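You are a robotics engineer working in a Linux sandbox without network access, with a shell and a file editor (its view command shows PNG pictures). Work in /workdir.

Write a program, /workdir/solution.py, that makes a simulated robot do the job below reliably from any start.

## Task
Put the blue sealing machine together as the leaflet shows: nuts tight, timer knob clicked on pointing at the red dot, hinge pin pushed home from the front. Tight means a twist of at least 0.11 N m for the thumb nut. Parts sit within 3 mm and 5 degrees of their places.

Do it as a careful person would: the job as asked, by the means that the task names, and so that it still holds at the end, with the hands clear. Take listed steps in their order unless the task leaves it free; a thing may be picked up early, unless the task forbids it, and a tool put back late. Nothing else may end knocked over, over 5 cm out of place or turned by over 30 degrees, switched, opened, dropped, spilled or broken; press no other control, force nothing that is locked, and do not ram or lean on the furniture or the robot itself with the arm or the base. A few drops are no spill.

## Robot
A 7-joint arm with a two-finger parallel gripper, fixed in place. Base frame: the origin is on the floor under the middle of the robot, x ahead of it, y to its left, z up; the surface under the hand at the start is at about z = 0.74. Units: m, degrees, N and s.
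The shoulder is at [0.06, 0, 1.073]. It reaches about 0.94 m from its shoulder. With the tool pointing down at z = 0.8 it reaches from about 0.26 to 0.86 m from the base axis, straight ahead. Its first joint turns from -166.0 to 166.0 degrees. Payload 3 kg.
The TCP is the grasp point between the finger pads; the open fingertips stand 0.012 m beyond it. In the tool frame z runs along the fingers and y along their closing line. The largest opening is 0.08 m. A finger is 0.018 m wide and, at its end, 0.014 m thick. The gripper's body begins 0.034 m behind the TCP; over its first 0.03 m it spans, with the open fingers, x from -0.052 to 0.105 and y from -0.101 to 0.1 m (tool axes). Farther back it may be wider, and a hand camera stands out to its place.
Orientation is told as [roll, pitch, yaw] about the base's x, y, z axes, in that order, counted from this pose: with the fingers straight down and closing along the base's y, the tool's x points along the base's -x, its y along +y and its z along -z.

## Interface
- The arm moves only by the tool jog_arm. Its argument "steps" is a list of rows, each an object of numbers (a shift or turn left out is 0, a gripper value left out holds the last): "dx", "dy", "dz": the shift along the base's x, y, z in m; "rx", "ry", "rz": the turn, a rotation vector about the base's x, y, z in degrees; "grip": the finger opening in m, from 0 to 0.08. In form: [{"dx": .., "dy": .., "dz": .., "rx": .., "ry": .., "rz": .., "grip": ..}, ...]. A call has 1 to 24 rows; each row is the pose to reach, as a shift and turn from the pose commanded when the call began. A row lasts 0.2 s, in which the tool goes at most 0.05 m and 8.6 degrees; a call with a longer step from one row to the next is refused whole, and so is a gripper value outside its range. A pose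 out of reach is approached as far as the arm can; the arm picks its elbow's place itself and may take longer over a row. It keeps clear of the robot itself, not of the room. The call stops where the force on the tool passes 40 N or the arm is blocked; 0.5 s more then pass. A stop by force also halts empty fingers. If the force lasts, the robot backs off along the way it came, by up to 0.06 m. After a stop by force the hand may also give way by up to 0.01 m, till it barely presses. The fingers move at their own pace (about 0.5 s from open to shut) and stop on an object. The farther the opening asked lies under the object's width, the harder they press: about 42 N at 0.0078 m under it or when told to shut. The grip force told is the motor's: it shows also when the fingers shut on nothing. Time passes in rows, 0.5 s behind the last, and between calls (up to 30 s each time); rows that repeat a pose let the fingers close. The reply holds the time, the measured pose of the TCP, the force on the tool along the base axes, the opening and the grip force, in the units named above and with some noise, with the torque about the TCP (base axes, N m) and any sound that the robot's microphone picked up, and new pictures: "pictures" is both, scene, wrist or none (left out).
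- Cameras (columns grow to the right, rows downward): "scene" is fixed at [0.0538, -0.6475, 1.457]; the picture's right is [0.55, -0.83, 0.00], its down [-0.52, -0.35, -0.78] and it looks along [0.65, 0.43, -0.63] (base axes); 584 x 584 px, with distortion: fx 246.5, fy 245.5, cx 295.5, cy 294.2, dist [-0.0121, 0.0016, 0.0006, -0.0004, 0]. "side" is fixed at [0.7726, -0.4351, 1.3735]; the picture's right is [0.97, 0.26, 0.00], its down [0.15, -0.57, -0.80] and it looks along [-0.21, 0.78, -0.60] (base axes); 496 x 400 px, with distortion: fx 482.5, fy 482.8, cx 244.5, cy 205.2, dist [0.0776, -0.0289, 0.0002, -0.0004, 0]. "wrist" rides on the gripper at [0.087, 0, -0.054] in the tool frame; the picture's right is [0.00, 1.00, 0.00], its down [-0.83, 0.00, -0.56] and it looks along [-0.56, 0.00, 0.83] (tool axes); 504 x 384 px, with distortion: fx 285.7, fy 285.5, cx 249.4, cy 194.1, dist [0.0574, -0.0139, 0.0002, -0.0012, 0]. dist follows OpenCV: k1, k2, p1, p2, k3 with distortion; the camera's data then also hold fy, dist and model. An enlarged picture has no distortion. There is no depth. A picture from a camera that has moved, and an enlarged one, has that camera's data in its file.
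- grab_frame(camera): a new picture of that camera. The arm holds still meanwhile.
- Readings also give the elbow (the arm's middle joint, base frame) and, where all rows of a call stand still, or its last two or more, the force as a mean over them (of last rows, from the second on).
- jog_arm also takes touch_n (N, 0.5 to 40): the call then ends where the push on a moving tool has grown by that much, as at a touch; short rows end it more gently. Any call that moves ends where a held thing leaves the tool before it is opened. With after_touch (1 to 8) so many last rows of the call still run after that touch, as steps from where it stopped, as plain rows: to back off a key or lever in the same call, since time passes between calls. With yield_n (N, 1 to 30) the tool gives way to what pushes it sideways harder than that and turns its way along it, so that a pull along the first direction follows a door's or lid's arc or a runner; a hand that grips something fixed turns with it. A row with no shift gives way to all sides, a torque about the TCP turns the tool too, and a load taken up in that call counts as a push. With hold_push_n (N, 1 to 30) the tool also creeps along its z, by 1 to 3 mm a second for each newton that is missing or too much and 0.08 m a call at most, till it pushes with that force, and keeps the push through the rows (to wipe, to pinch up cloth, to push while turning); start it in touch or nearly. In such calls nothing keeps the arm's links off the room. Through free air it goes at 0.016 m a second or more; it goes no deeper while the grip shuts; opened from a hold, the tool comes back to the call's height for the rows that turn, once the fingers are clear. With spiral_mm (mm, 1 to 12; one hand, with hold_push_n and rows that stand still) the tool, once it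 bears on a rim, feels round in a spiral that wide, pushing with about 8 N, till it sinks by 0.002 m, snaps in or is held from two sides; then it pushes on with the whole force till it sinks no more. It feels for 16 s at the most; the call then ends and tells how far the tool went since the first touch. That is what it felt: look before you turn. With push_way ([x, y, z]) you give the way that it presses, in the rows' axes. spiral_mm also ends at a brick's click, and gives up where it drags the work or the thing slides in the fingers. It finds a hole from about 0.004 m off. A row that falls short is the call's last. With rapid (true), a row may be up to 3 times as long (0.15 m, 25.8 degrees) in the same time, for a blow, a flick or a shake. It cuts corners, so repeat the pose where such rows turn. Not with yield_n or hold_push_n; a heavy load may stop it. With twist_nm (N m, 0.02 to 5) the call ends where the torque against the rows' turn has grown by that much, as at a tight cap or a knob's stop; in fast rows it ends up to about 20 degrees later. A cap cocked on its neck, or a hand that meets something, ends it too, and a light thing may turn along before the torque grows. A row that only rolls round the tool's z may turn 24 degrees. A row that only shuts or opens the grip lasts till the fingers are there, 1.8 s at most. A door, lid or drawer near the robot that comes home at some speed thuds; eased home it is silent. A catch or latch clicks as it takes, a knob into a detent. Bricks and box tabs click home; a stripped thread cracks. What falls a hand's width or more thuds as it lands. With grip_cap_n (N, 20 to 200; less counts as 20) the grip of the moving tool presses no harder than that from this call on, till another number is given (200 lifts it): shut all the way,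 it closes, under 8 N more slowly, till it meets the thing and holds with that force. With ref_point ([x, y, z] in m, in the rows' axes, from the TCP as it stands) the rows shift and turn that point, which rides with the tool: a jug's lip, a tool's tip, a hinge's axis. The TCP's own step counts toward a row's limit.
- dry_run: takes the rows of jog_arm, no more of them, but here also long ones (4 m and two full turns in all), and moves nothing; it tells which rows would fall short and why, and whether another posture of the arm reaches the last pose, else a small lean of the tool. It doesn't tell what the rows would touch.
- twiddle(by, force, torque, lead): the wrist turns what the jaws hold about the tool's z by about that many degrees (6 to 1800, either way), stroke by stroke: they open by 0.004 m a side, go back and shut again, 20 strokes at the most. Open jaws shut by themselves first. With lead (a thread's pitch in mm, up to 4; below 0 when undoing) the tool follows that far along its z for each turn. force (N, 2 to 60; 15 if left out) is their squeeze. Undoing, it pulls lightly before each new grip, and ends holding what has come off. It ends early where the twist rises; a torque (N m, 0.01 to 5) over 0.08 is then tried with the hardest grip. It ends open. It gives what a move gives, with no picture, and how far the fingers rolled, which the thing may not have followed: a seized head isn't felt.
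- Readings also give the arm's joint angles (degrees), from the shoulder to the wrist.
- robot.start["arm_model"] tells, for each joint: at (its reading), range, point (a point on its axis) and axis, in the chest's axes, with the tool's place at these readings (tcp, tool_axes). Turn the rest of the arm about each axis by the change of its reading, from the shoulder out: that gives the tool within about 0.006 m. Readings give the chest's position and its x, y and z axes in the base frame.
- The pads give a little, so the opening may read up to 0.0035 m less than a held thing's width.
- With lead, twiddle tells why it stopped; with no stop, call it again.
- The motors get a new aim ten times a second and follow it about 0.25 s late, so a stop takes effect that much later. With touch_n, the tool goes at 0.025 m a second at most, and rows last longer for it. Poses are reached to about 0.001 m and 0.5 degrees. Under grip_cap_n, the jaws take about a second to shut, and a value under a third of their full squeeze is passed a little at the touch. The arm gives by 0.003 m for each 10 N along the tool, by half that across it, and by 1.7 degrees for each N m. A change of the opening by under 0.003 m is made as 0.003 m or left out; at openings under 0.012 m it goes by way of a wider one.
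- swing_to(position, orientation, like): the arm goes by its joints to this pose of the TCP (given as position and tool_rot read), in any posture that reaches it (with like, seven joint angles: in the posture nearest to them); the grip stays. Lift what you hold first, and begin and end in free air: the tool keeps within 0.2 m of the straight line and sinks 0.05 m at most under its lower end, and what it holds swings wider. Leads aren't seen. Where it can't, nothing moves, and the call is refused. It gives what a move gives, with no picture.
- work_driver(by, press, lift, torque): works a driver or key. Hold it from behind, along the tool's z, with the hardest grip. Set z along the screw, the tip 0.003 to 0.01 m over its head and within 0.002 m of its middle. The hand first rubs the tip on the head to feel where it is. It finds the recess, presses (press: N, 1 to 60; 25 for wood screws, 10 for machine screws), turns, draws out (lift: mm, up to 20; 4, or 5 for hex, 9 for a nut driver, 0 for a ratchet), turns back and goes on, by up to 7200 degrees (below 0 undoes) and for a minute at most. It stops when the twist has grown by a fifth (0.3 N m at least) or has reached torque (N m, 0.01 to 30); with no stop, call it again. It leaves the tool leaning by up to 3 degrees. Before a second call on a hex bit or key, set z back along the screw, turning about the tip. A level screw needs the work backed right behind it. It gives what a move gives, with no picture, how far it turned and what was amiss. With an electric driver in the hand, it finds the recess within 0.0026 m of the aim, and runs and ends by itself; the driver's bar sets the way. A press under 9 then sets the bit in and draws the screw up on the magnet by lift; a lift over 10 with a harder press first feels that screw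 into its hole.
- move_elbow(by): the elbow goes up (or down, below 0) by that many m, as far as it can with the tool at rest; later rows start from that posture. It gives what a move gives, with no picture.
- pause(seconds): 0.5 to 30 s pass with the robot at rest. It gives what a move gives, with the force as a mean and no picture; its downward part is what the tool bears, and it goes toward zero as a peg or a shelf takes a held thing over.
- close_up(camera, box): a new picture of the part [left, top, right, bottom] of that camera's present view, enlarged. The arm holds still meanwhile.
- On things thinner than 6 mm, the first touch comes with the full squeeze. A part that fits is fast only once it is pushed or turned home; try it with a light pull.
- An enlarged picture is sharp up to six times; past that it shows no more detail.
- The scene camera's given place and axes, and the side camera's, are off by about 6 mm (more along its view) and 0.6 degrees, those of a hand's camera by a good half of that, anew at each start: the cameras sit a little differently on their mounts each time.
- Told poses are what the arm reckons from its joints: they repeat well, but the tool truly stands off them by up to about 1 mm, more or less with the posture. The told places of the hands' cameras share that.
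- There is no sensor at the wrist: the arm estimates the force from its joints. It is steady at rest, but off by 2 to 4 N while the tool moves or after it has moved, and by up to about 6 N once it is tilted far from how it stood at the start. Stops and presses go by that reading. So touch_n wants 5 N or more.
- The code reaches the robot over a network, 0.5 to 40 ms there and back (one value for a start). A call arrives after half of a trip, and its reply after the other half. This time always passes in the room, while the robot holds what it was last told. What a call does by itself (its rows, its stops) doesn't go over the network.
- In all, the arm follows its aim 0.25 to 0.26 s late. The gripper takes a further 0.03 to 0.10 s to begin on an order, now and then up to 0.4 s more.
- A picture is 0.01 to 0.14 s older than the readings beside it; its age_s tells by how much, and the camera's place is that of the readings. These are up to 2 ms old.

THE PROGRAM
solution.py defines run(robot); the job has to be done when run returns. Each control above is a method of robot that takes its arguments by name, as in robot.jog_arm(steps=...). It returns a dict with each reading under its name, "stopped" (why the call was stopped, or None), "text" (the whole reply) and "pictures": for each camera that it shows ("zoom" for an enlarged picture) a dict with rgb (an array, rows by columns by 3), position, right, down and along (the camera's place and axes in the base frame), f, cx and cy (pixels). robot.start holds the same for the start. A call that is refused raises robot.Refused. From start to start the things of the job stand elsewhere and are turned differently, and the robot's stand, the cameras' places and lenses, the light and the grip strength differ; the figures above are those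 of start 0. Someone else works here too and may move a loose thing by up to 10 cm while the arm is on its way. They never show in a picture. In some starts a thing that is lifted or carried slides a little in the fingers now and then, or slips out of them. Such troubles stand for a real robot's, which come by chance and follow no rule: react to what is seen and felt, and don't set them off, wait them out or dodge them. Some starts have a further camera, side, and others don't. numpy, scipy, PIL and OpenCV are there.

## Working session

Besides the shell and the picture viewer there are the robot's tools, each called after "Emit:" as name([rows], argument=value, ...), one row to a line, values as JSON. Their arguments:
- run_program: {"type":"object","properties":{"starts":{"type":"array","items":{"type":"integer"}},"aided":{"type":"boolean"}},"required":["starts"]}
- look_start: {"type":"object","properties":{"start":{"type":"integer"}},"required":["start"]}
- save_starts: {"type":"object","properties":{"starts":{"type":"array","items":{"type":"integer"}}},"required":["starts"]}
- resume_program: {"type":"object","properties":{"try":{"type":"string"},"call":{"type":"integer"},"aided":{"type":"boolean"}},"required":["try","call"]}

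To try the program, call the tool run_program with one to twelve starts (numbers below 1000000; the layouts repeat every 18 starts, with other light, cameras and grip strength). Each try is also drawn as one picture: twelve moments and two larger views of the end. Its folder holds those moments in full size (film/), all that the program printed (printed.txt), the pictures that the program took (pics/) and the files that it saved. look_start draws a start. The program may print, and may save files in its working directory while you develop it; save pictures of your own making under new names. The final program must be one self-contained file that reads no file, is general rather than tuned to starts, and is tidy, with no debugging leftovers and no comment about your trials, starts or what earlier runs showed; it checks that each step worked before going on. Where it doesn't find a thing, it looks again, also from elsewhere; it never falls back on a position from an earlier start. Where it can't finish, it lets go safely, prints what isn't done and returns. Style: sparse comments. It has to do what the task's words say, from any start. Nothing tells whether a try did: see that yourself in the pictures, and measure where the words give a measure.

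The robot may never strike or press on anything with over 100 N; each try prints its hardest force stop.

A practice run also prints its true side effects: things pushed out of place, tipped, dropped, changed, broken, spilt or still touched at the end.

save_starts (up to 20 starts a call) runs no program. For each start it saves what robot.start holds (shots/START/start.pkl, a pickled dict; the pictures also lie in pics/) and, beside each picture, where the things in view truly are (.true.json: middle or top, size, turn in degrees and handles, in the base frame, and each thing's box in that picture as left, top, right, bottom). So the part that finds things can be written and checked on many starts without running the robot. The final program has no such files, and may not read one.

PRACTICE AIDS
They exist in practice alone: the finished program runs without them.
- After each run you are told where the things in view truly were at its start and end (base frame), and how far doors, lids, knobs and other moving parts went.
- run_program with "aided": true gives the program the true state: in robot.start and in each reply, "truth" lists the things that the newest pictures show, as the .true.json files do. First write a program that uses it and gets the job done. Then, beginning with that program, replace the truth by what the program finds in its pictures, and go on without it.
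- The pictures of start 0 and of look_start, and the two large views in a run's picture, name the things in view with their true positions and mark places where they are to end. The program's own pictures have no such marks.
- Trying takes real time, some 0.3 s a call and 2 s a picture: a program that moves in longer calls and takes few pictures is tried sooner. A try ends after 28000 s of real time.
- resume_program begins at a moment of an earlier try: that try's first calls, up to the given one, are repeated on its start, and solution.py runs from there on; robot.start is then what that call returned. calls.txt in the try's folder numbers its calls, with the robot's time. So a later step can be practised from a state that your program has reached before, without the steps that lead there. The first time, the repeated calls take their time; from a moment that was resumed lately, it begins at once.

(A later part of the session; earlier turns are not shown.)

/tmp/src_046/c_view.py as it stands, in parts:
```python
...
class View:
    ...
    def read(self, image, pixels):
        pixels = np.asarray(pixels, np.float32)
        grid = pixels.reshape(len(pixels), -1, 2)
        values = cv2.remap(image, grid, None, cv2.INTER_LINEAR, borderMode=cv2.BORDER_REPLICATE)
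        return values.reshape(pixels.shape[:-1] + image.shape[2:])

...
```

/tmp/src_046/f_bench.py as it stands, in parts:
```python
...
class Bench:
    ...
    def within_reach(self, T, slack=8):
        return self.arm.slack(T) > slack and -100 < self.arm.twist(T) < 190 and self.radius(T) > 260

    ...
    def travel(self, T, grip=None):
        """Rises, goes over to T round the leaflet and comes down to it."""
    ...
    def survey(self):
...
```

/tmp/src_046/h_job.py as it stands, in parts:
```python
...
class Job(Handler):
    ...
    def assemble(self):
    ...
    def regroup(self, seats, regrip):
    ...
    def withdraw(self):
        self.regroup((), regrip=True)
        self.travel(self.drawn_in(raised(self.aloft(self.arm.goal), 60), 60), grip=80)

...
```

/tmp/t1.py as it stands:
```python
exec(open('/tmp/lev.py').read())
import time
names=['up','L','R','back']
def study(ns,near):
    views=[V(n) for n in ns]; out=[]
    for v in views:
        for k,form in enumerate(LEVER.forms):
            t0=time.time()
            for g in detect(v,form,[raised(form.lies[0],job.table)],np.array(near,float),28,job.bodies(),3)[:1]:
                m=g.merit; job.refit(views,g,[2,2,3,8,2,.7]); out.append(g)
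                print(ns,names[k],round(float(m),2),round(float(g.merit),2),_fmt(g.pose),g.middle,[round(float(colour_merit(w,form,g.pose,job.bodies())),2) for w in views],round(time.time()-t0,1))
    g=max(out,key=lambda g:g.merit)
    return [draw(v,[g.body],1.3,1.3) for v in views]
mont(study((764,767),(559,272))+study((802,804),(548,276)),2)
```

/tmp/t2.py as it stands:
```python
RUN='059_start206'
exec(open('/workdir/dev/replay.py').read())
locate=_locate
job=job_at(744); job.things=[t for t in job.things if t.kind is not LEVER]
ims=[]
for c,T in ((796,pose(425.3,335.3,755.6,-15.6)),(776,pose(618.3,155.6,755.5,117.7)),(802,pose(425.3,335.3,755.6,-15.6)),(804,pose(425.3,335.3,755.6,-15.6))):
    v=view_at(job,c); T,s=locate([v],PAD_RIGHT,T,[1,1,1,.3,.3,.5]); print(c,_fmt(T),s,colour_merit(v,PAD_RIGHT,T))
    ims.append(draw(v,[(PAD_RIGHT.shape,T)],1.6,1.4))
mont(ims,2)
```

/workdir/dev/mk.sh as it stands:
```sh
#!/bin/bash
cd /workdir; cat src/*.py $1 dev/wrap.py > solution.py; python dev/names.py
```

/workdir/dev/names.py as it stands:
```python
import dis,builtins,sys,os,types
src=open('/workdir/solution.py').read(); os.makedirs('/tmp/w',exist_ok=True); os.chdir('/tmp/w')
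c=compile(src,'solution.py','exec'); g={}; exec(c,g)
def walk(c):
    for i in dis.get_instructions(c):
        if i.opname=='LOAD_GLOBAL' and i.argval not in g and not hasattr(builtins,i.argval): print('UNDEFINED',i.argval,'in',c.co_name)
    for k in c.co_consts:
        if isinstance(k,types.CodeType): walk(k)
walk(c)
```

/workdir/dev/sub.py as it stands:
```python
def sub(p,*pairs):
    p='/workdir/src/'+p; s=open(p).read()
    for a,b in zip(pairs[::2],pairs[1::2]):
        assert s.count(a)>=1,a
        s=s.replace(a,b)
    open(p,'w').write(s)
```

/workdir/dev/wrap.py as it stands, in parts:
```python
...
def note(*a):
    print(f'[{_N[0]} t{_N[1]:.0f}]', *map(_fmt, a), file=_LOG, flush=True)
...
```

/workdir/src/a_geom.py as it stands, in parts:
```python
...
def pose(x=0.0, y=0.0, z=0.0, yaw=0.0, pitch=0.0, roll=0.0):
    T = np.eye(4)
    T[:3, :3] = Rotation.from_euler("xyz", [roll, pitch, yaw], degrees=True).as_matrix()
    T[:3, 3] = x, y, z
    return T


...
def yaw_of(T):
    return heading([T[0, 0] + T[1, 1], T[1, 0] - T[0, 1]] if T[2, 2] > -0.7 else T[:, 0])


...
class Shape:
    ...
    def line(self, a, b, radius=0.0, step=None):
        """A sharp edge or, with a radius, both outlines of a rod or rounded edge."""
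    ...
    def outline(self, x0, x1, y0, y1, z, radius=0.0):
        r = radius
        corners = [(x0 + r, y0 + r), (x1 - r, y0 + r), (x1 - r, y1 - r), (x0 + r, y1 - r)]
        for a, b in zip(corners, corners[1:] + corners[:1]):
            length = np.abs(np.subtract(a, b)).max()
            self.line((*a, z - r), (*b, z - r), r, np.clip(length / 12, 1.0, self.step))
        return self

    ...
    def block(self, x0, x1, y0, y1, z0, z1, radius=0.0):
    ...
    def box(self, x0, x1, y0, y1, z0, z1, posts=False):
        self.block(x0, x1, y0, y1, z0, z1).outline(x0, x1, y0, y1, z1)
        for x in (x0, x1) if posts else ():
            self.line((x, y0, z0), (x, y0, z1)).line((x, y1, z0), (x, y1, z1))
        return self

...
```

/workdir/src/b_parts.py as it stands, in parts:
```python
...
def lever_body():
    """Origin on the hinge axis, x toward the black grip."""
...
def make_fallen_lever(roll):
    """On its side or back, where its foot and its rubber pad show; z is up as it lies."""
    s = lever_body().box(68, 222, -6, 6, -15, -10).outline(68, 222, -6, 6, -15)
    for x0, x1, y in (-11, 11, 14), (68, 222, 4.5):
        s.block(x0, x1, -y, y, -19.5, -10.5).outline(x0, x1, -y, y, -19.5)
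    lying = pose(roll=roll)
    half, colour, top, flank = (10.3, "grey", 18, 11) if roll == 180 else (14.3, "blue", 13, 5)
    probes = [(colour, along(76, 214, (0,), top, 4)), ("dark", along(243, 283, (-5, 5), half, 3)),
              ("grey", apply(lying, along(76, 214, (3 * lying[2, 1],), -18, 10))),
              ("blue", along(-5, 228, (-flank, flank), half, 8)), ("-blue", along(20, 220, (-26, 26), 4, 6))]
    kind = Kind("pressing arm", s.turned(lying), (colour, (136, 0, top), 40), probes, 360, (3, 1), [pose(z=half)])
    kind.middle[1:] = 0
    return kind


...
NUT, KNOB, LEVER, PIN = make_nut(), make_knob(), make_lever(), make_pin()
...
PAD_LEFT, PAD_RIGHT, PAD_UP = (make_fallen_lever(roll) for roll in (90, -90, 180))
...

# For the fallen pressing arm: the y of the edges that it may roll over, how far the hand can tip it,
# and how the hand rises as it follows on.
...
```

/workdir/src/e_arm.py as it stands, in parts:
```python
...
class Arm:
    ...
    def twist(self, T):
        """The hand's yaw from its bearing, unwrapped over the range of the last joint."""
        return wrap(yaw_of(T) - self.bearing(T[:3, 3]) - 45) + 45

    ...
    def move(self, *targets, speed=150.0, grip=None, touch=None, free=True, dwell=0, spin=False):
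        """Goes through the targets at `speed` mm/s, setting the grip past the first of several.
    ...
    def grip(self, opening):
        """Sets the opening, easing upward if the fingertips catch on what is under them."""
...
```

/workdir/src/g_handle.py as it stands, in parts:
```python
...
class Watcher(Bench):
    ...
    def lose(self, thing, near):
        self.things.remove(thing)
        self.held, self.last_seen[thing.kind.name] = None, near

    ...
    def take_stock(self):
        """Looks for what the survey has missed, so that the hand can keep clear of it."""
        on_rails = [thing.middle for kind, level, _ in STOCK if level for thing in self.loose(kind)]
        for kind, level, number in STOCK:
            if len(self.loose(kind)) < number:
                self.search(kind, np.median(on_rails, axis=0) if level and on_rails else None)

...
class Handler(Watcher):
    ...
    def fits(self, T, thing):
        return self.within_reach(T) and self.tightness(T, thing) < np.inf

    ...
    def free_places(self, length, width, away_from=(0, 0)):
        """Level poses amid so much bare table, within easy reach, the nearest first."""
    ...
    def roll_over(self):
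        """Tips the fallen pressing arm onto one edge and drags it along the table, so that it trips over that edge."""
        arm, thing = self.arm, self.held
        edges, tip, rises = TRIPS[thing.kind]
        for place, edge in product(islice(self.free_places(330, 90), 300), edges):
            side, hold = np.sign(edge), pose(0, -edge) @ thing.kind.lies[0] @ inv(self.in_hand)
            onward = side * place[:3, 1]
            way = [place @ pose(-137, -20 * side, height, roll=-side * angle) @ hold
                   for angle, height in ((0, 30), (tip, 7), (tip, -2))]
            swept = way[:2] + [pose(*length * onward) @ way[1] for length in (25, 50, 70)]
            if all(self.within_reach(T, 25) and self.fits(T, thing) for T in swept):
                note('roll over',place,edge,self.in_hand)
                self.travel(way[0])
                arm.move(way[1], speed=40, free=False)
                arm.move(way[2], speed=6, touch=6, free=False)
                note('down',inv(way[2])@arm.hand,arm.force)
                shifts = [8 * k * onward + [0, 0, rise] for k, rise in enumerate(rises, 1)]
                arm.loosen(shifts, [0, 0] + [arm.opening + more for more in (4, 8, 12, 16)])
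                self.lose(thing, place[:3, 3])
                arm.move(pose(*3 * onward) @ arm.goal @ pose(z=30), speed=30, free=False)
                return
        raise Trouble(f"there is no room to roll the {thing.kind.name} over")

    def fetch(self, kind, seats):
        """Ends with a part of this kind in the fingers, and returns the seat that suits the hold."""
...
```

View /workdir/pics/m.png

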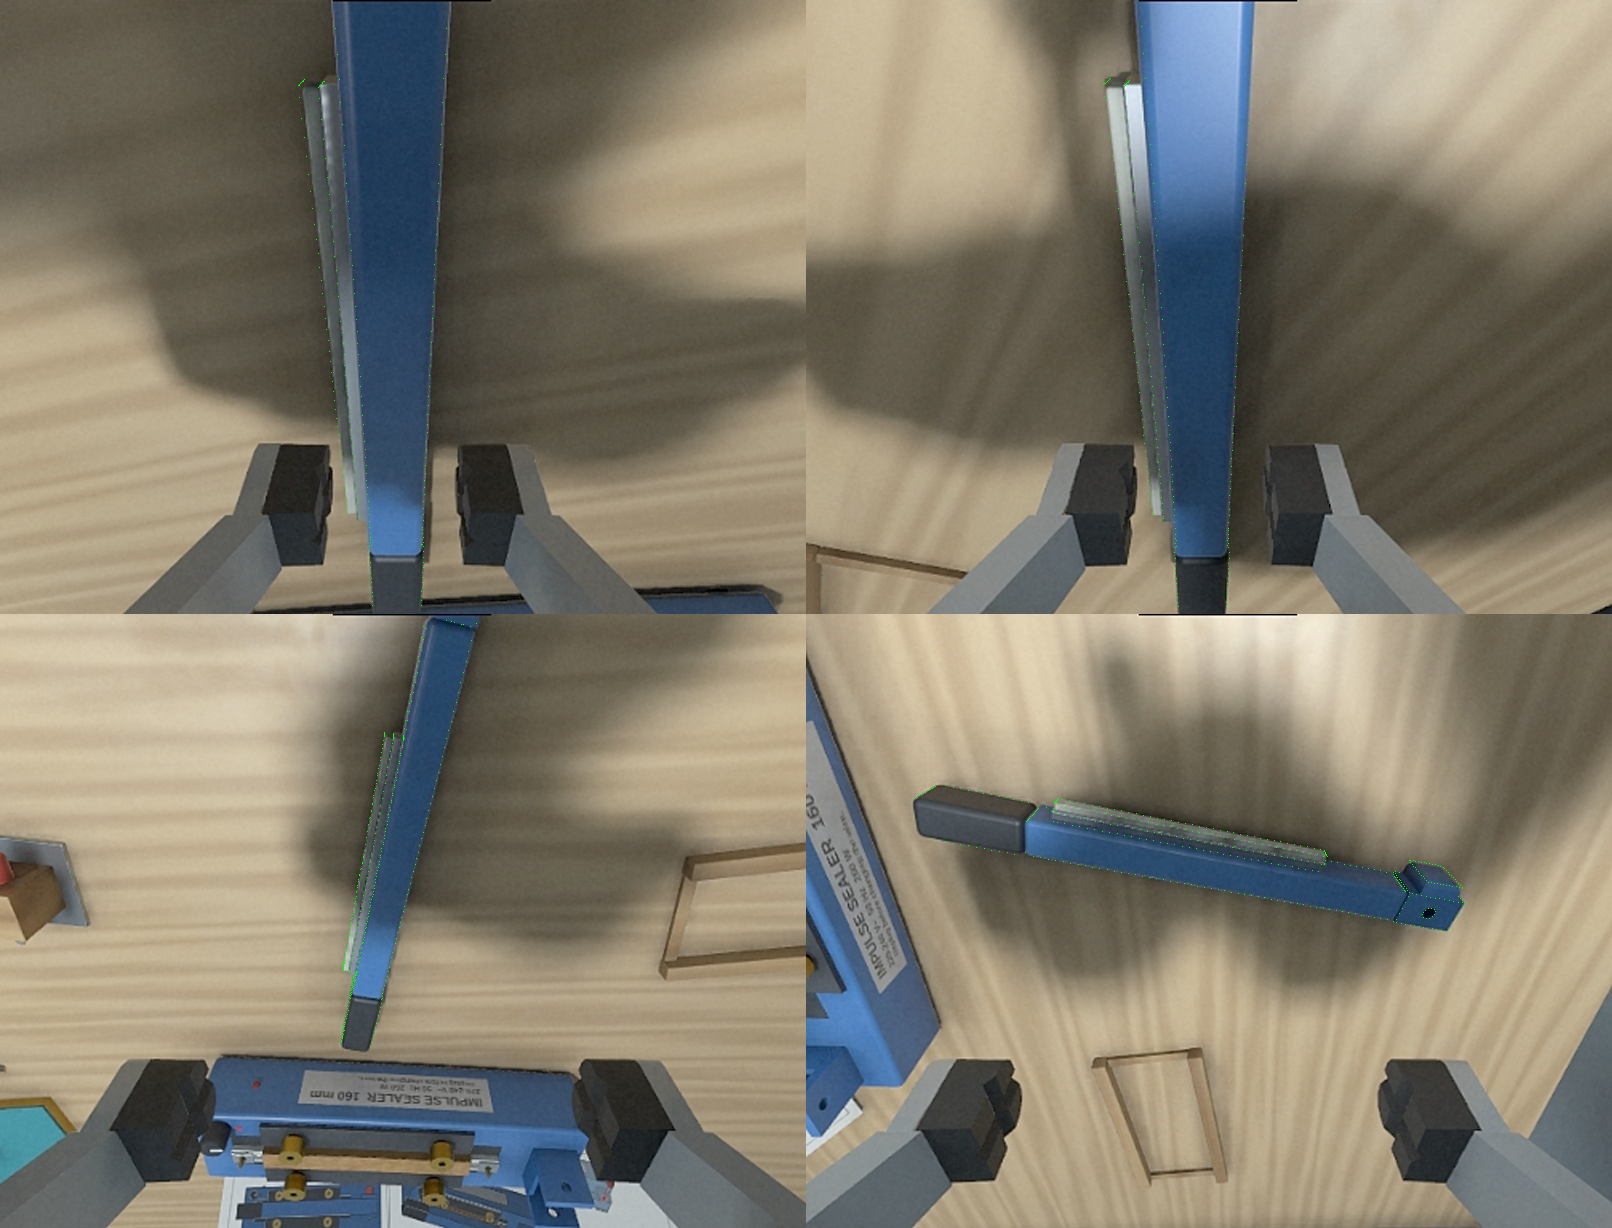

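```bash
cd /workdir && python - <<'P'
exec(open('dev/sub.py').read())
s=open('src/b_parts.py').read()
a=s.index('# For the fallen pressing arm')
sub('b_parts.py',s[a:],'''# For the fallen pressing arm: how far the hand can tip it, and the y of the edges that it may roll over.
TRIPS = {PAD_LEFT: (35, [15.9]), PAD_RIGHT: (35, [-15.9]), PAD_UP: (37, [14.2, -14.2])}
''','''    s = lever_body().box(68, 222, -6, 6, -15, -10).outline(68, 222, -6, 6, -15)
    for x0, x1, y in (-11, 11, 14), (68, 222, 4.5):
        s.block(x0, x1, -y, y, -19.5, -10.5).outline(x0, x1, -y, y, -19.5)
''','''    s = lever_body().block(-11, 11, -14, 14, -19.5, -10.5).outline(-11, 11, -14, 14, -19.5)
    for y, z in (6, -15), (4.5, -19.3):
        s.block(68, 222, -y, y, z, -10).line((68, y, z), (222, y, z)).line((68, -y, z), (222, -y, z))
''')
sub('g_handle.py','edges, tip, rises = TRIPS','tip, edges = TRIPS',
'[8 * k * onward + [0, 0, rise] for k, rise in enumerate(rises, 1)]','[8 * k * onward - [0, 0, dip] for k, dip in enumerate((0, 0, 0.3, 1, 2, 2), 1)]')
P
python /tmp/t2.py; python /tmp/t1.py | awk '$5>0.3' | cut -c1-110; dev/mk.sh /tmp/exp.py | cut -c1-300
```

```text
796 <425.3 335.2 755.6|r0.0 p-0.0 y-15.5> 0.6935138411965527 0.9285714
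776 <618.6 155.7 755.5|r0.0 p-0.0 y117.7> 0.7591767657206732 0.8332907
802 <425.3 335.0 755.6|r0.0 p0.0 y-15.5> 0.8270175424439123 0.96681327
804 <425.5 335.5 755.6|r-0.0 p-0.0 y-15.6> 0.7092006853735436 1.0
(764, 767) up 0.41 0.38 <500.3 395.7 758.5|r-4.6 p0.3 y-69.5> [547.36 269.37 757.49] [0.62, 0.56] 0.8
(764, 767) L 0.86 0.86 <497.5 394.5 755.3|r-0.4 p-0.0 y-69.6> [544.45 268.16 755.42] [0.97, 1.0] 0.9
(764, 767) up 0.55 0.38 <500.2 396.1 758.0|r-4.7 p0.3 y-69.6> [547.29 269.77 757.01] [0.62, 0.57] 0.6
(764, 767) L 0.83 0.86 <497.5 394.4 755.4|r-0.3 p0.0 y-69.6> [544.49 268.07 755.39] [0.97, 1.0] 0.9
(802, 804) back 0.75 0.64 <576.3 407.5 749.0|r-1.4 p-0.7 y-102.4> [547.22 275.91 750.7 ] [0.88, 1.0] 0.9
(802, 804) back 0.58 0.75 <576.5 407.6 749.5|r-1.5 p-0.7 y-102.5> [547.41 275.99 751.13] [0.82, 1.0] 0.9
```

Emit:
resume_program(try="046_start206", call=726)

```text
start 206: the program ran to its end; ended at 1043 s after 89 calls; force stops 0; side effects: none; picture: runs/060_start206/film.png
truly, at the start (base frame, m): sealer base middle [0.799, 0.281, 0.788], turned -97.0 degrees; insulating bar middle [0.609, 0.618, 0.754], turned 4.0 degrees; heating wire middle [0.615, 0.527, 0.753], turned 4.0 degrees; wire cover middle [0.612, 0.572, 0.756], turned 4.0 degrees; clamp plate middle [0.606, 0.661, 0.753], turned 4.0 degrees; clamp plate middle [0.618, 0.487, 0.753], turned 4.0 degrees; pressing arm middle [0.637, 0.286, 0.755], turned -70.0 degrees; hinge pin middle [0.564, 0.074, 0.767], turned -101.0 degrees; thumb nut middle [0.665, 0.098, 0.747], turned 92.0 degrees; thumb nut middle [0.682, -0.025, 0.747], turned 137.0 degrees; thumb nut middle [0.723, 0.076, 0.747], turned 102.0 degrees; thumb nut middle [0.626, 0.106, 0.747], turned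 103.0 degrees; timer knob middle [0.822, 0.041, 0.748], turned -9.0 degrees
truly, at the end (base frame, m): sealer base middle [0.794, 0.281, 0.788], turned -98.0 degrees; insulating bar middle [0.79, 0.261, 0.8], turned 82.0 degrees; heating wire middle [0.791, 0.262, 0.804], turned 82.0 degrees; wire cover middle [0.79, 0.262, 0.802], turned 82.0 degrees; clamp plate middle [0.766, 0.264, 0.801], turned 82.0 degrees; clamp plate middle [0.816, 0.257, 0.801], turned 82.0 degrees; pressing arm middle [0.792, 0.27, 0.822], turned -99.0 degrees; hinge pin middle [0.807, 0.406, 0.825], turned -98.0 degrees; thumb nut middle [0.774, 0.319, 0.81], turned 55.0 degrees; thumb nut middle [0.824, 0.312, 0.81], turned 148.0 degrees; thumb nut middle [0.758, 0.21, 0.81], turned 72.0 degrees; thumb nut middle [0.808, 0.203, 0.81], turned 75.0 degrees; timer knob middle [0.746, 0.156, 0.807], turned -96.0 degrees; sealer leaflet middle [0.974, 0.319, 0.873], turned -90.0 degrees; parts rest middle [0.612, 0.573, 0.746], turned -86.0 degrees; pin block middle [0.565, 0.074, 0.761], turned -102.0 degrees
```

```bash
cd /workdir && grep -v "refit" runs/060_start206/log.txt | cut -c1-220 | sed '/STEP 1/q'
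```

```text
[744 t0] STEP 2 pressing arm
[746 t893] confirm pressing arm <590.2 413.8 761.0|r-0.0 p-0.0 y-70.2> 0.00
[748 t897] candidate pressing arm <588.0 404.5 755.4|r0.0 p-0.0 y-102.4> 0.37
[752 t915] study pressing arm <588.5 404.1 755.1|r-0.1 p-0.0 y-102.6> [0.48, 0.69, 0.1, 0.07, 0.39, 0.69, 0.05, 0.0, 0.34, 0.32]
[754 t922] confirm pressing arm <588.6 404.2 755.2|r-0.0 p0.0 y-102.5> 0.83 <588.6 404.2 755.2|r-0.0 p-0.0 y-102.6> 0.82
[757 t926]    take arm <588.6 404.1 755.1|r-0.1 p-0.0 y-102.5> moved <0.1 0.1 -0.1|r-0.1 p-0.1 y0.0> 0.83
[757 t926]    take arm <588.7 404.1 755.1|r-0.1 p-0.1 y-102.5> moved <-0.0 0.0 -0.1|r-0.0 p-0.0 y-0.0> 0.80
[760 t930] take pressing arm hold <137.0 0.0 16.9|r0.0 p0.0 y180.0> 0 err <0.2 0.3 0.3|r-0.1 p0.2 y0.0> 20.60 42.20 slack 230.20
[760 t930] roll over <550.0 275.0 741.3|r0.0 p0.0 y164.3> 15.90 <136.8 -0.1 -16.8|r-0.1 p0.2 y180.0>
[763 t940] down <0.4 0.9 0.8|r-0.0 p-0.0 y0.2> [-0.8  3.2 -0.5]
[764 t941] loosen None [-0.5  2.   0.3] 37.00
[767 t946] candidate pressing arm <682.2 228.4 759.8|r0.0 p-0.0 y164.1> 0.85
[771 t965] study pressing arm <680.2 228.4 760.6|r-0.2 p-0.1 y164.2> [0.84, 0.12, 0.26, 0.0, 0.84, 0.11, 0.0, 0.01, 0.53, 0.46]
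[773 t975] confirm pressing arm <681.5 228.3 760.5|r0.0 p-0.2 y164.1> 0.80 <681.7 228.3 760.3|r0.0 p-0.1 y164.2> 0.82 <680.4 233.0 755.4|r-0.0 p0.0 y164.0> 0.21 <682.1 223.8 755.0|r0.0 p-0.0 y164.1> 0.15 <682.5 228.1 751
[776 t978]    take arm <679.8 228.7 760.6|r0.0 p-0.2 y164.1> moved <2.0 0.2 0.2|r0.0 p-0.0 y-0.0> 0.80
[776 t978]    take arm <679.7 228.6 760.5|r0.0 p-0.2 y164.1> moved <0.0 0.1 -0.0|r-0.0 p-0.0 y-0.0> 0.95
[779 t981] take pressing arm hold <163.0 0.0 5.6|r0.0 p0.0 y180.0> 0 err <0.4 -0.7 0.5|r0.0 p0.1 y-0.3> 27.70 42.10 slack 258.24
[790 t992] lined <0.3 -0.1 0.2|r-0.0 p0.1 y0.2> slack 40.67
[794 t996] lay 0 0.20 <-0.4 0.3 1.5|r0.0 p0.3 y-0.2> [ 1.5  2.6 -2.2] None
[798 t998]    misplacement arm <809.1 404.1 827.1|r0.0 p-0.1 y-98.1> moved <-0.4 -0.6 -0.0|r0.0 p-0.1 y-0.1> 0.72
[798 t998] INSPECT pressing arm <-0.4 -0.6 -0.0|r0.0 p-0.1 y-0.1> 0.72
[798 t998] STEP 1 hinge pin
```

```bash
cd /workdir && cat > /tmp/exp3.py <<'P'
def run(robot):
    j=Job(robot); j.survey(); j.take_stock()
    j.steps=j.steps[-2:-1]
    k=int(abs(j.base.pose[0,3])*1000)%4
    for _ in range(4):
        try: j.fetch(LEVER, j.steps[0][2]); break
        except Trouble as t: note('pre',t); j.regroup((),False)
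    T=next(T for T in (p@pose(0,0,125,roll=(62,-62,80,-80)[k]) for p in chain(j.free_places(330,130),j.free_places(330,70))) if j.within_reach(T,40) and j.fits(T,j.held) and abs(j.arm.twist(T))<100)
    j.travel(T); j.arm.grip(80); j.lose(j.held, T[:3,3]); note('TEST DROP',T)
    j.arm.move(pose(*T[:2,3],j.table+200,yaw_of(T)))
    j.assemble(); j.withdraw()
P
dev/mk.sh /tmp/exp3.py | cut -c1-300
```

```text
(no output)
```

Emit:
run_program(starts=[100,101,103,104,105,107,108,110])

```text
start 100: the program ran to its end; ended at 129 s after 66 calls; force stops 0; side effects: none; picture: runs/061_start100/film.png
truly, at the start (base frame, m): sealer base middle [0.794, 0.183, 0.788], turned -97.0 degrees; insulating bar middle [0.642, 0.549, 0.754], turned 5.0 degrees; heating wire middle [0.651, 0.458, 0.753], turned 5.0 degrees; wire cover middle [0.646, 0.503, 0.756], turned 5.0 degrees; clamp plate middle [0.639, 0.592, 0.753], turned 5.0 degrees; clamp plate middle [0.654, 0.417, 0.753], turned 5.0 degrees; pressing arm middle [0.531, 0.234, 0.755], turned -138.0 degrees; hinge pin middle [0.495, 0.053, 0.767], turned -57.0 degrees; thumb nut middle [0.698, 0.11, 0.747], turned 67.0 degrees; thumb nut middle [0.62, -0.066, 0.747], turned 64.0 degrees; thumb nut middle [0.704, 0.062, 0.747], turned 94.0 degrees; thumb nut middle [0.608, -0.011, 0.747], turned 76.0 degrees; timer knob middle [0.79, -0.028, 0.748], turned -17.0 degrees; pin block middle [0.495, 0.053, 0.761], turned -57.0 degrees; parts rest middle [0.646, 0.504, 0.746], turned -85.0 degrees
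truly, at the end (base frame, m): sealer base middle [0.794, 0.183, 0.788], turned -97.0 degrees; insulating bar middle [0.642, 0.549, 0.754], turned 5.0 degrees; heating wire middle [0.651, 0.458, 0.753], turned 5.0 degrees; wire cover middle [0.646, 0.503, 0.756], turned 5.0 degrees; clamp plate middle [0.639, 0.592, 0.753], turned 5.0 degrees; clamp plate middle [0.654, 0.417, 0.753], turned 5.0 degrees; pressing arm middle [0.792, 0.172, 0.82], turned -97.0 degrees; hinge pin middle [0.495, 0.053, 0.767], turned -57.0 degrees; thumb nut middle [0.698, 0.11, 0.747], turned 67.0 degrees; thumb nut middle [0.62, -0.066, 0.747], turned 64.0 degrees; thumb nut middle [0.704, 0.062, 0.747], turned 94.0 degrees; thumb nut middle [0.608, -0.011, 0.747], turned 76.0 degrees; timer knob middle [0.79, -0.028, 0.748], turned -17.0 degrees; sealer leaflet middle [0.971, 0.201, 0.873], turned -89.0 degrees; pin block middle [0.495, 0.053, 0.761], turned -57.0 degrees; long divider middle [0.73, -0.216, 0.759], turned -90.0 degrees

start 101: the program ran to its end; ended at 622 s after 279 calls; force stops 0; side effects: none; picture: runs/061_start101/film.png
truly, at the start (base frame, m): sealer base middle [0.798, -0.021, 0.788], turned -91.0 degrees; insulating bar middle [0.782, 0.363, 0.754], turned -7.0 degrees; heating wire middle [0.771, 0.273, 0.753], turned -7.0 degrees; wire cover middle [0.777, 0.317, 0.756], turned -7.0 degrees; clamp plate middle [0.787, 0.406, 0.753], turned -7.0 degrees; clamp plate middle [0.766, 0.232, 0.753], turned -7.0 degrees; pressing arm middle [0.624, -0.034, 0.755], turned -93.0 degrees; hinge pin middle [0.504, -0.139, 0.767], turned -83.0 degrees; thumb nut middle [0.678, -0.176, 0.747], turned 74.0 degrees; thumb nut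 middle [0.66, -0.274, 0.747], turned 88.0 degrees; thumb nut middle [0.835, -0.201, 0.747], turned 78.0 degrees; thumb nut middle [0.711, -0.304, 0.747], turned 125.0 degrees; timer knob middle [0.73, -0.246, 0.748], turned 150.0 degrees; pin block middle [0.504, -0.14, 0.761], turned -83.0 degrees
truly, at the end (base frame, m): sealer base middle [0.798, -0.021, 0.788], turned -91.0 degrees; insulating bar middle [0.782, 0.363, 0.754], turned -7.0 degrees; heating wire middle [0.771, 0.273, 0.753], turned -7.0 degrees; wire cover middle [0.777, 0.317, 0.756], turned -7.0 degrees; clamp plate middle [0.787, 0.406, 0.753], turned -7.0 degrees; clamp plate middle [0.766, 0.232, 0.753], turned -7.0 degrees; pressing arm middle [0.423, 0.254, 0.755], turned 124.0 degrees; hinge pin middle [0.504, -0.139, 0.767], turned -83.0 degrees; thumb nut middle [0.678, -0.176, 0.747], turned 74.0 degrees; thumb nut middle [0.66, -0.274, 0.747], turned 88.0 degrees; thumb nut middle [0.835, -0.201, 0.747], turned 78.0 degrees; thumb nut middle [0.711, -0.304, 0.747], turned 125.0 degrees; timer knob middle [0.73, -0.246, 0.748], turned 150.0 degrees; parts rest middle [0.777, 0.318, 0.746], turned -97.0 degrees; pin block middle [0.504, -0.14, 0.761], turned -83.0 degrees
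^^^^^^^
  File "solution.py", line 1469, in fits
    return self.within_reach(T) and self.tightness(T, thing) < np.inf
                                    ~~~~~~~~~~~~~~^^^^^^^^^^
  File "solution.py", line 1461, in tightness
    cloud = np.vstack([hand_skin(gape(thing, k)) for k in {0, aside / 2, aside}])
                                 ~~~~^^^^^^^^^^
  File "solution.py", line 1399, in gape
    return round(GRIPS[thing.kind].width + (16 if toppled(thing) and thing.kind.fold else 7) + 2 * abs(aside))
                       ^^^^^^^^^^
AttributeError: 'NoneType' object has no attribute 'kind'

start 103: the program ran to its end; ended at 226 s after 99 calls; force stops 0; side effects: none; picture: runs/061_start103/film.png
truly, at the start (base frame, m): sealer base middle [0.711, 0.101, 0.788], turned 80.0 degrees; insulating bar middle [0.671, 0.457, 0.754], turned 7.0 degrees; heating wire middle [0.683, 0.367, 0.753], turned 7.0 degrees; wire cover middle [0.677, 0.411, 0.756], turned 7.0 degrees; clamp plate middle [0.666, 0.5, 0.753], turned 7.0 degrees; clamp plate middle [0.688, 0.326, 0.753], turned 7.0 degrees; pressing arm middle [0.567, 0.076, 0.755], turned 95.0 degrees; hinge pin middle [0.542, -0.138, 0.767], turned -113.0 degrees; thumb nut middle [0.687, -0.093, 0.747], turned 98.0 degrees; thumb nut middle [0.799, -0.178, 0.747], turned 98.0 degrees; thumb nut middle [0.739, -0.096, 0.747], turned 60.0 degrees; thumb nut middle [0.711, -0.207, 0.747], turned 120.0 degrees; timer knob middle [0.83, -0.134, 0.748], turned -11.0 degrees; pin block middle [0.542, -0.139, 0.761], turned -113.0 degrees
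truly, at the end (base frame, m): sealer base middle [0.711, 0.101, 0.788], turned 80.0 degrees; insulating bar middle [0.671, 0.457, 0.754], turned 7.0 degrees; heating wire middle [0.683, 0.367, 0.753], turned 7.0 degrees; wire cover middle [0.677, 0.411, 0.756], turned 7.0 degrees; clamp plate middle [0.666, 0.5, 0.753], turned 7.0 degrees; clamp plate middle [0.688, 0.326, 0.753], turned 7.0 degrees; pressing arm middle [0.713, 0.113, 0.82], turned 80.0 degrees; hinge pin middle [0.542, -0.138, 0.767], turned -113.0 degrees; thumb nut middle [0.687, -0.093, 0.747], turned 98.0 degrees; thumb nut middle [0.799, -0.178, 0.747], turned 98.0 degrees; thumb nut middle [0.739, -0.096, 0.747], turned 60.0 degrees; thumb nut middle [0.711, -0.207, 0.747], turned 120.0 degrees; timer knob middle [0.83, -0.134, 0.748], turned -11.0 degrees; pin block middle [0.542, -0.139, 0.761], turned -113.0 degrees; sealer leaflet middle [0.944, 0.134, 0.873], turned -92.0 degrees; parts rest middle [0.677, 0.412, 0.746], turned -83.0 degrees

start 104: the program ran to its end; ended at 271 s after 121 calls; force stops 0; side effects: none; picture: runs/061_start104/film.png
truly, at the start (base frame, m): sealer base middle [0.778, 0.097, 0.788], turned -102.0 degrees; insulating bar middle [0.756, 0.436, 0.754], turned -1.0 degrees; heating wire middle [0.754, 0.345, 0.753], turned -1.0 degrees; wire cover middle [0.755, 0.39, 0.756], turned -1.0 degrees; clamp plate middle [0.757, 0.479, 0.753], turned -1.0 degrees; clamp plate middle [0.753, 0.304, 0.753], turned -1.0 degrees; pressing arm middle [0.603, 0.093, 0.755], turned -66.0 degrees; hinge pin middle [0.68, -0.217, 0.767], turned -88.0 degrees; thumb nut middle [0.625, -0.098, 0.747], turned 63.0 degrees; thumb nut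 middle [0.572, -0.129, 0.747], turned 108.0 degrees; thumb nut middle [0.682, -0.144, 0.747], turned 105.0 degrees; thumb nut middle [0.724, -0.114, 0.747], turned 126.0 degrees; timer knob middle [0.813, -0.094, 0.748], turned -65.0 degrees; pin block middle [0.68, -0.218, 0.761], turned -88.0 degrees; short divider middle [0.65, -0.316, 0.759], turned -90.0 degrees; tartlet insert middle [0.575, -0.316, 0.751], turned -91.0 degrees
truly, at the end (base frame, m): sealer base middle [0.778, 0.097, 0.788], turned -102.0 degrees; insulating bar middle [0.756, 0.436, 0.754], turned -1.0 degrees; heating wire middle [0.754, 0.345, 0.753], turned -1.0 degrees; wire cover middle [0.755, 0.39, 0.756], turned -1.0 degrees; clamp plate middle [0.757, 0.479, 0.753], turned -1.0 degrees; clamp plate middle [0.753, 0.304, 0.753], turned -1.0 degrees; pressing arm middle [0.775, 0.086, 0.82], turned -102.0 degrees; hinge pin middle [0.68, -0.217, 0.767], turned -88.0 degrees; thumb nut middle [0.625, -0.098, 0.747], turned 63.0 degrees; thumb nut middle [0.572, -0.129, 0.747], turned 108.0 degrees; thumb nut middle [0.682, -0.144, 0.747], turned 105.0 degrees; thumb nut middle [0.724, -0.114, 0.747], turned 126.0 degrees; timer knob middle [0.813, -0.094, 0.748], turned -65.0 degrees; sealer leaflet middle [0.968, 0.092, 0.873], turned -90.0 degrees; pin block middle [0.68, -0.218, 0.761], turned -88.0 degrees; parts rest middle [0.755, 0.391, 0.746], turned -91.0 degrees

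start 105: the program ran to its end; ended at 263 s after 104 calls; force stops 0; side effects: none; picture: runs/061_start105/film.png
truly, at the start (base frame, m): sealer base middle [0.698, 0.226, 0.788], turned -98.0 degrees; insulating bar middle [0.624, 0.594, 0.754], turned 7.0 degrees; heating wire middle [0.636, 0.504, 0.753], turned 7.0 degrees; wire cover middle [0.63, 0.548, 0.756], turned 7.0 degrees; clamp plate middle [0.619, 0.637, 0.753], turned 7.0 degrees; clamp plate middle [0.641, 0.463, 0.753], turned 7.0 degrees; pressing arm middle [0.458, 0.278, 0.755], turned -159.0 degrees; hinge pin middle [0.507, 0.024, 0.767], turned -102.0 degrees; thumb nut middle [0.564, 0.106, 0.747], turned 126.0 degrees; thumb nut middle [0.621, 0.029, 0.747], turned 118.0 degrees; thumb nut middle [0.69, 0.044, 0.747], turned 69.0 degrees; thumb nut middle [0.672, -0.023, 0.747], turned 114.0 degrees; timer knob middle [0.801, 0.049, 0.748], turned -155.0 degrees; pin block middle [0.507, 0.023, 0.761], turned -102.0 degrees; tartlet insert middle [0.525, -0.166, 0.751], turned -91.0 degrees; short divider middle [0.6, -0.166, 0.759], turned -90.0 degrees
truly, at the end (base frame, m): sealer base middle [0.698, 0.226, 0.788], turned -98.0 degrees; insulating bar middle [0.624, 0.594, 0.754], turned 7.0 degrees; heating wire middle [0.636, 0.504, 0.753], turned 7.0 degrees; wire cover middle [0.63, 0.548, 0.756], turned 7.0 degrees; clamp plate middle [0.619, 0.637, 0.753], turned 7.0 degrees; clamp plate middle [0.641, 0.463, 0.753], turned 7.0 degrees; pressing arm middle [0.695, 0.214, 0.82], turned -98.0 degrees; hinge pin middle [0.507, 0.024, 0.767], turned -102.0 degrees; thumb nut middle [0.564, 0.106, 0.747], turned 126.0 degrees; thumb nut middle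 [0.621, 0.029, 0.747], turned 118.0 degrees; thumb nut middle [0.69, 0.044, 0.747], turned 69.0 degrees; thumb nut middle [0.672, -0.023, 0.747], turned 114.0 degrees; timer knob middle [0.801, 0.049, 0.748], turned -155.0 degrees; pin block middle [0.507, 0.023, 0.761], turned -102.0 degrees; sealer leaflet middle [0.91, 0.358, 0.873], turned -84.0 degrees; short divider middle [0.64, -0.166, 0.759], turned -90.0 degrees

start 107: the program ran to its end; ended at 271 s after 126 calls; force stops 0; side effects: none; picture: runs/061_start107/film.png
truly, at the start (base frame, m): sealer base middle [0.721, 0.131, 0.788], turned -101.0 degrees; insulating bar middle [0.624, 0.508, 0.754], turned 21.0 degrees; heating wire middle [0.657, 0.423, 0.753], turned 21.0 degrees; wire cover middle [0.64, 0.465, 0.756], turned 21.0 degrees; clamp plate middle [0.608, 0.548, 0.753], turned 21.0 degrees; clamp plate middle [0.672, 0.385, 0.753], turned 21.0 degrees; pressing arm middle [0.546, 0.151, 0.755], turned -83.0 degrees; hinge pin middle [0.452, 0.013, 0.767], turned -96.0 degrees; thumb nut middle [0.6, -0.07, 0.747], turned 85.0 degrees; thumb nut middle [0.491, -0.083, 0.747], turned -97.0 degrees; thumb nut middle [0.616, 0.011, 0.747], turned 86.0 degrees; thumb nut middle [0.708, -0.133, 0.747], turned 124.0 degrees; timer knob middle [0.791, -0.075, 0.748], turned 100.0 degrees; pin block middle [0.452, 0.012, 0.761], turned -96.0 degrees
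truly, at the end (base frame, m): sealer base middle [0.721, 0.131, 0.788], turned -101.0 degrees; insulating bar middle [0.624, 0.508, 0.754], turned 21.0 degrees; heating wire middle [0.657, 0.423, 0.753], turned 21.0 degrees; wire cover middle [0.64, 0.465, 0.756], turned 21.0 degrees; clamp plate middle [0.608, 0.548, 0.753], turned 21.0 degrees; clamp plate middle [0.672, 0.385, 0.753], turned 21.0 degrees; pressing arm middle [0.718, 0.12, 0.82], turned -101.0 degrees; hinge pin middle [0.452, 0.013, 0.767], turned -96.0 degrees; thumb nut middle [0.6, -0.07, 0.747], turned 85.0 degrees; thumb nut middle [0.491, -0.083, 0.747], turned -97.0 degrees; thumb nut middle [0.616, 0.011, 0.747], turned 86.0 degrees; thumb nut middle [0.708, -0.133, 0.747], turned 124.0 degrees; timer knob middle [0.791, -0.075, 0.748], turned 100.0 degrees; pin block middle [0.452, 0.012, 0.761], turned -96.0 degrees; sealer leaflet middle [0.923, 0.181, 0.873], turned -93.0 degrees; short divider middle [0.64, -0.266, 0.759], turned -90.0 degrees

start 108: the program ran to its end; ended at 323 s after 142 calls; force stops 0; side effects: none; picture: runs/061_start108/film.png
truly, at the start (base frame, m): sealer base middle [0.695, 0.237, 0.788], turned -102.0 degrees; insulating bar middle [0.605, 0.602, 0.754], turned 13.0 degrees; heating wire middle [0.626, 0.514, 0.753], turned 13.0 degrees; wire cover middle [0.616, 0.558, 0.756], turned 13.0 degrees; clamp plate middle [0.596, 0.644, 0.753], turned 13.0 degrees; clamp plate middle [0.635, 0.474, 0.753], turned 13.0 degrees; pressing arm middle [0.471, 0.321, 0.755], turned -85.0 degrees; hinge pin middle [0.485, 0.109, 0.767], turned -60.0 degrees; thumb nut middle [0.556, 0.1, 0.747], turned 87.0 degrees; thumb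 nut middle [0.585, 0.045, 0.747], turned 86.0 degrees; thumb nut middle [0.65, 0.011, 0.747], turned 88.0 degrees; thumb nut middle [0.607, -0.009, 0.747], turned 116.0 degrees; timer knob middle [0.834, 0.109, 0.748], turned -80.0 degrees; pin block middle [0.485, 0.108, 0.761], turned -60.0 degrees
truly, at the end (base frame, m): sealer base middle [0.695, 0.237, 0.788], turned -102.0 degrees; insulating bar middle [0.605, 0.602, 0.754], turned 13.0 degrees; heating wire middle [0.626, 0.514, 0.753], turned 13.0 degrees; wire cover middle [0.616, 0.558, 0.756], turned 13.0 degrees; clamp plate middle [0.596, 0.644, 0.753], turned 13.0 degrees; clamp plate middle [0.635, 0.474, 0.753], turned 13.0 degrees; pressing arm middle [0.692, 0.225, 0.82], turned -102.0 degrees; hinge pin middle [0.485, 0.109, 0.767], turned -60.0 degrees; thumb nut middle [0.556, 0.1, 0.747], turned 87.0 degrees; thumb nut middle [0.585, 0.045, 0.747], turned 86.0 degrees; thumb nut middle [0.65, 0.011, 0.747], turned 88.0 degrees; thumb nut middle [0.607, -0.009, 0.747], turned 116.0 degrees; timer knob middle [0.834, 0.109, 0.748], turned -80.0 degrees; pin block middle [0.485, 0.108, 0.761], turned -60.0 degrees; sealer leaflet middle [0.908, 0.366, 0.873], turned -83.0 degrees; short divider middle [0.64, -0.166, 0.759], turned -90.0 degrees

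start 110: the program ran to its end; ended at 319 s after 156 calls; force stops 0; side effects: spare arm is still touched; picture: runs/061_start110/film.png
truly, at the start (base frame, m): sealer base middle [0.446, 0.659, 0.788], turned -48.0 degrees; insulating bar middle [0.132, 0.749, 0.754], turned 48.0 degrees; heating wire middle [0.2, 0.688, 0.753], turned 48.0 degrees; wire cover middle [0.167, 0.718, 0.756], turned 48.0 degrees; clamp plate middle [0.101, 0.778, 0.753], turned 48.0 degrees; clamp plate middle [0.23, 0.661, 0.753], turned 48.0 degrees; pressing arm middle [0.295, 0.504, 0.755], turned -165.0 degrees; hinge pin middle [0.508, 0.438, 0.767], turned -66.0 degrees; thumb nut middle [0.425, 0.448, 0.747], turned 140.0 degrees; thumb nut middle [0.571, 0.372, 0.747], turned 155.0 degrees; thumb nut middle [0.667, 0.583, 0.747], turned 104.0 degrees; thumb nut middle [0.621, 0.597, 0.747], turned -119.0 degrees; timer knob middle [0.67, 0.511, 0.748], turned 34.0 degrees; parts rest middle [0.166, 0.719, 0.746], turned -42.0 degrees; pin block middle [0.508, 0.438, 0.761], turned -66.0 degrees
truly, at the end (base frame, m): sealer base middle [0.446, 0.659, 0.788], turned -48.0 degrees; insulating bar middle [0.132, 0.749, 0.754], turned 48.0 degrees; heating wire middle [0.213, 0.706, 0.753], turned 44.0 degrees; wire cover middle [0.167, 0.718, 0.756], turned 48.0 degrees; clamp plate middle [0.101, 0.778, 0.753], turned 48.0 degrees; clamp plate middle [0.23, 0.661, 0.753], turned 48.0 degrees; pressing arm middle [0.0, 0.649, 0.755], turned -40.0 degrees; hinge pin middle [0.508, 0.438, 0.767], turned -66.0 degrees; thumb nut middle [0.425, 0.448, 0.747], turned 140.0 degrees; thumb nut middle [0.571, 0.372, 0.747], turned 155.0 degrees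; thumb nut middle [0.667, 0.583, 0.747], turned 104.0 degrees; thumb nut middle [0.621, 0.597, 0.747], turned -119.0 degrees; timer knob middle [0.67, 0.511, 0.748], turned 34.0 degrees; parts rest middle [0.166, 0.719, 0.746], turned -42.0 degrees
py", line 2134, in run
    j.assemble(); j.withdraw()
    ~~~~~~~~~~^^
  File "solution.py", line 1795, in assemble
    self.persist(*self.steps[0])
    ~~~~~~~~~~~~^^^^^^^^^^^^^^^^
  File "solution.py", line 1806, in persist
    return fit(kind, seats)
  File "solution.py", line 1912, in lay
    seat = self.fetch(kind, seats)
  File "solution.py", line 1763, in fetch
    self.roll_over()
    ~~~~~~~~~~~~~~^^
  File "solution.py", line 1738, in roll_over
    raise Trouble(f"there is no room to roll the {thing.kind.name} over")
<run_path>.Trouble: there is no room to roll the pressing arm over
```

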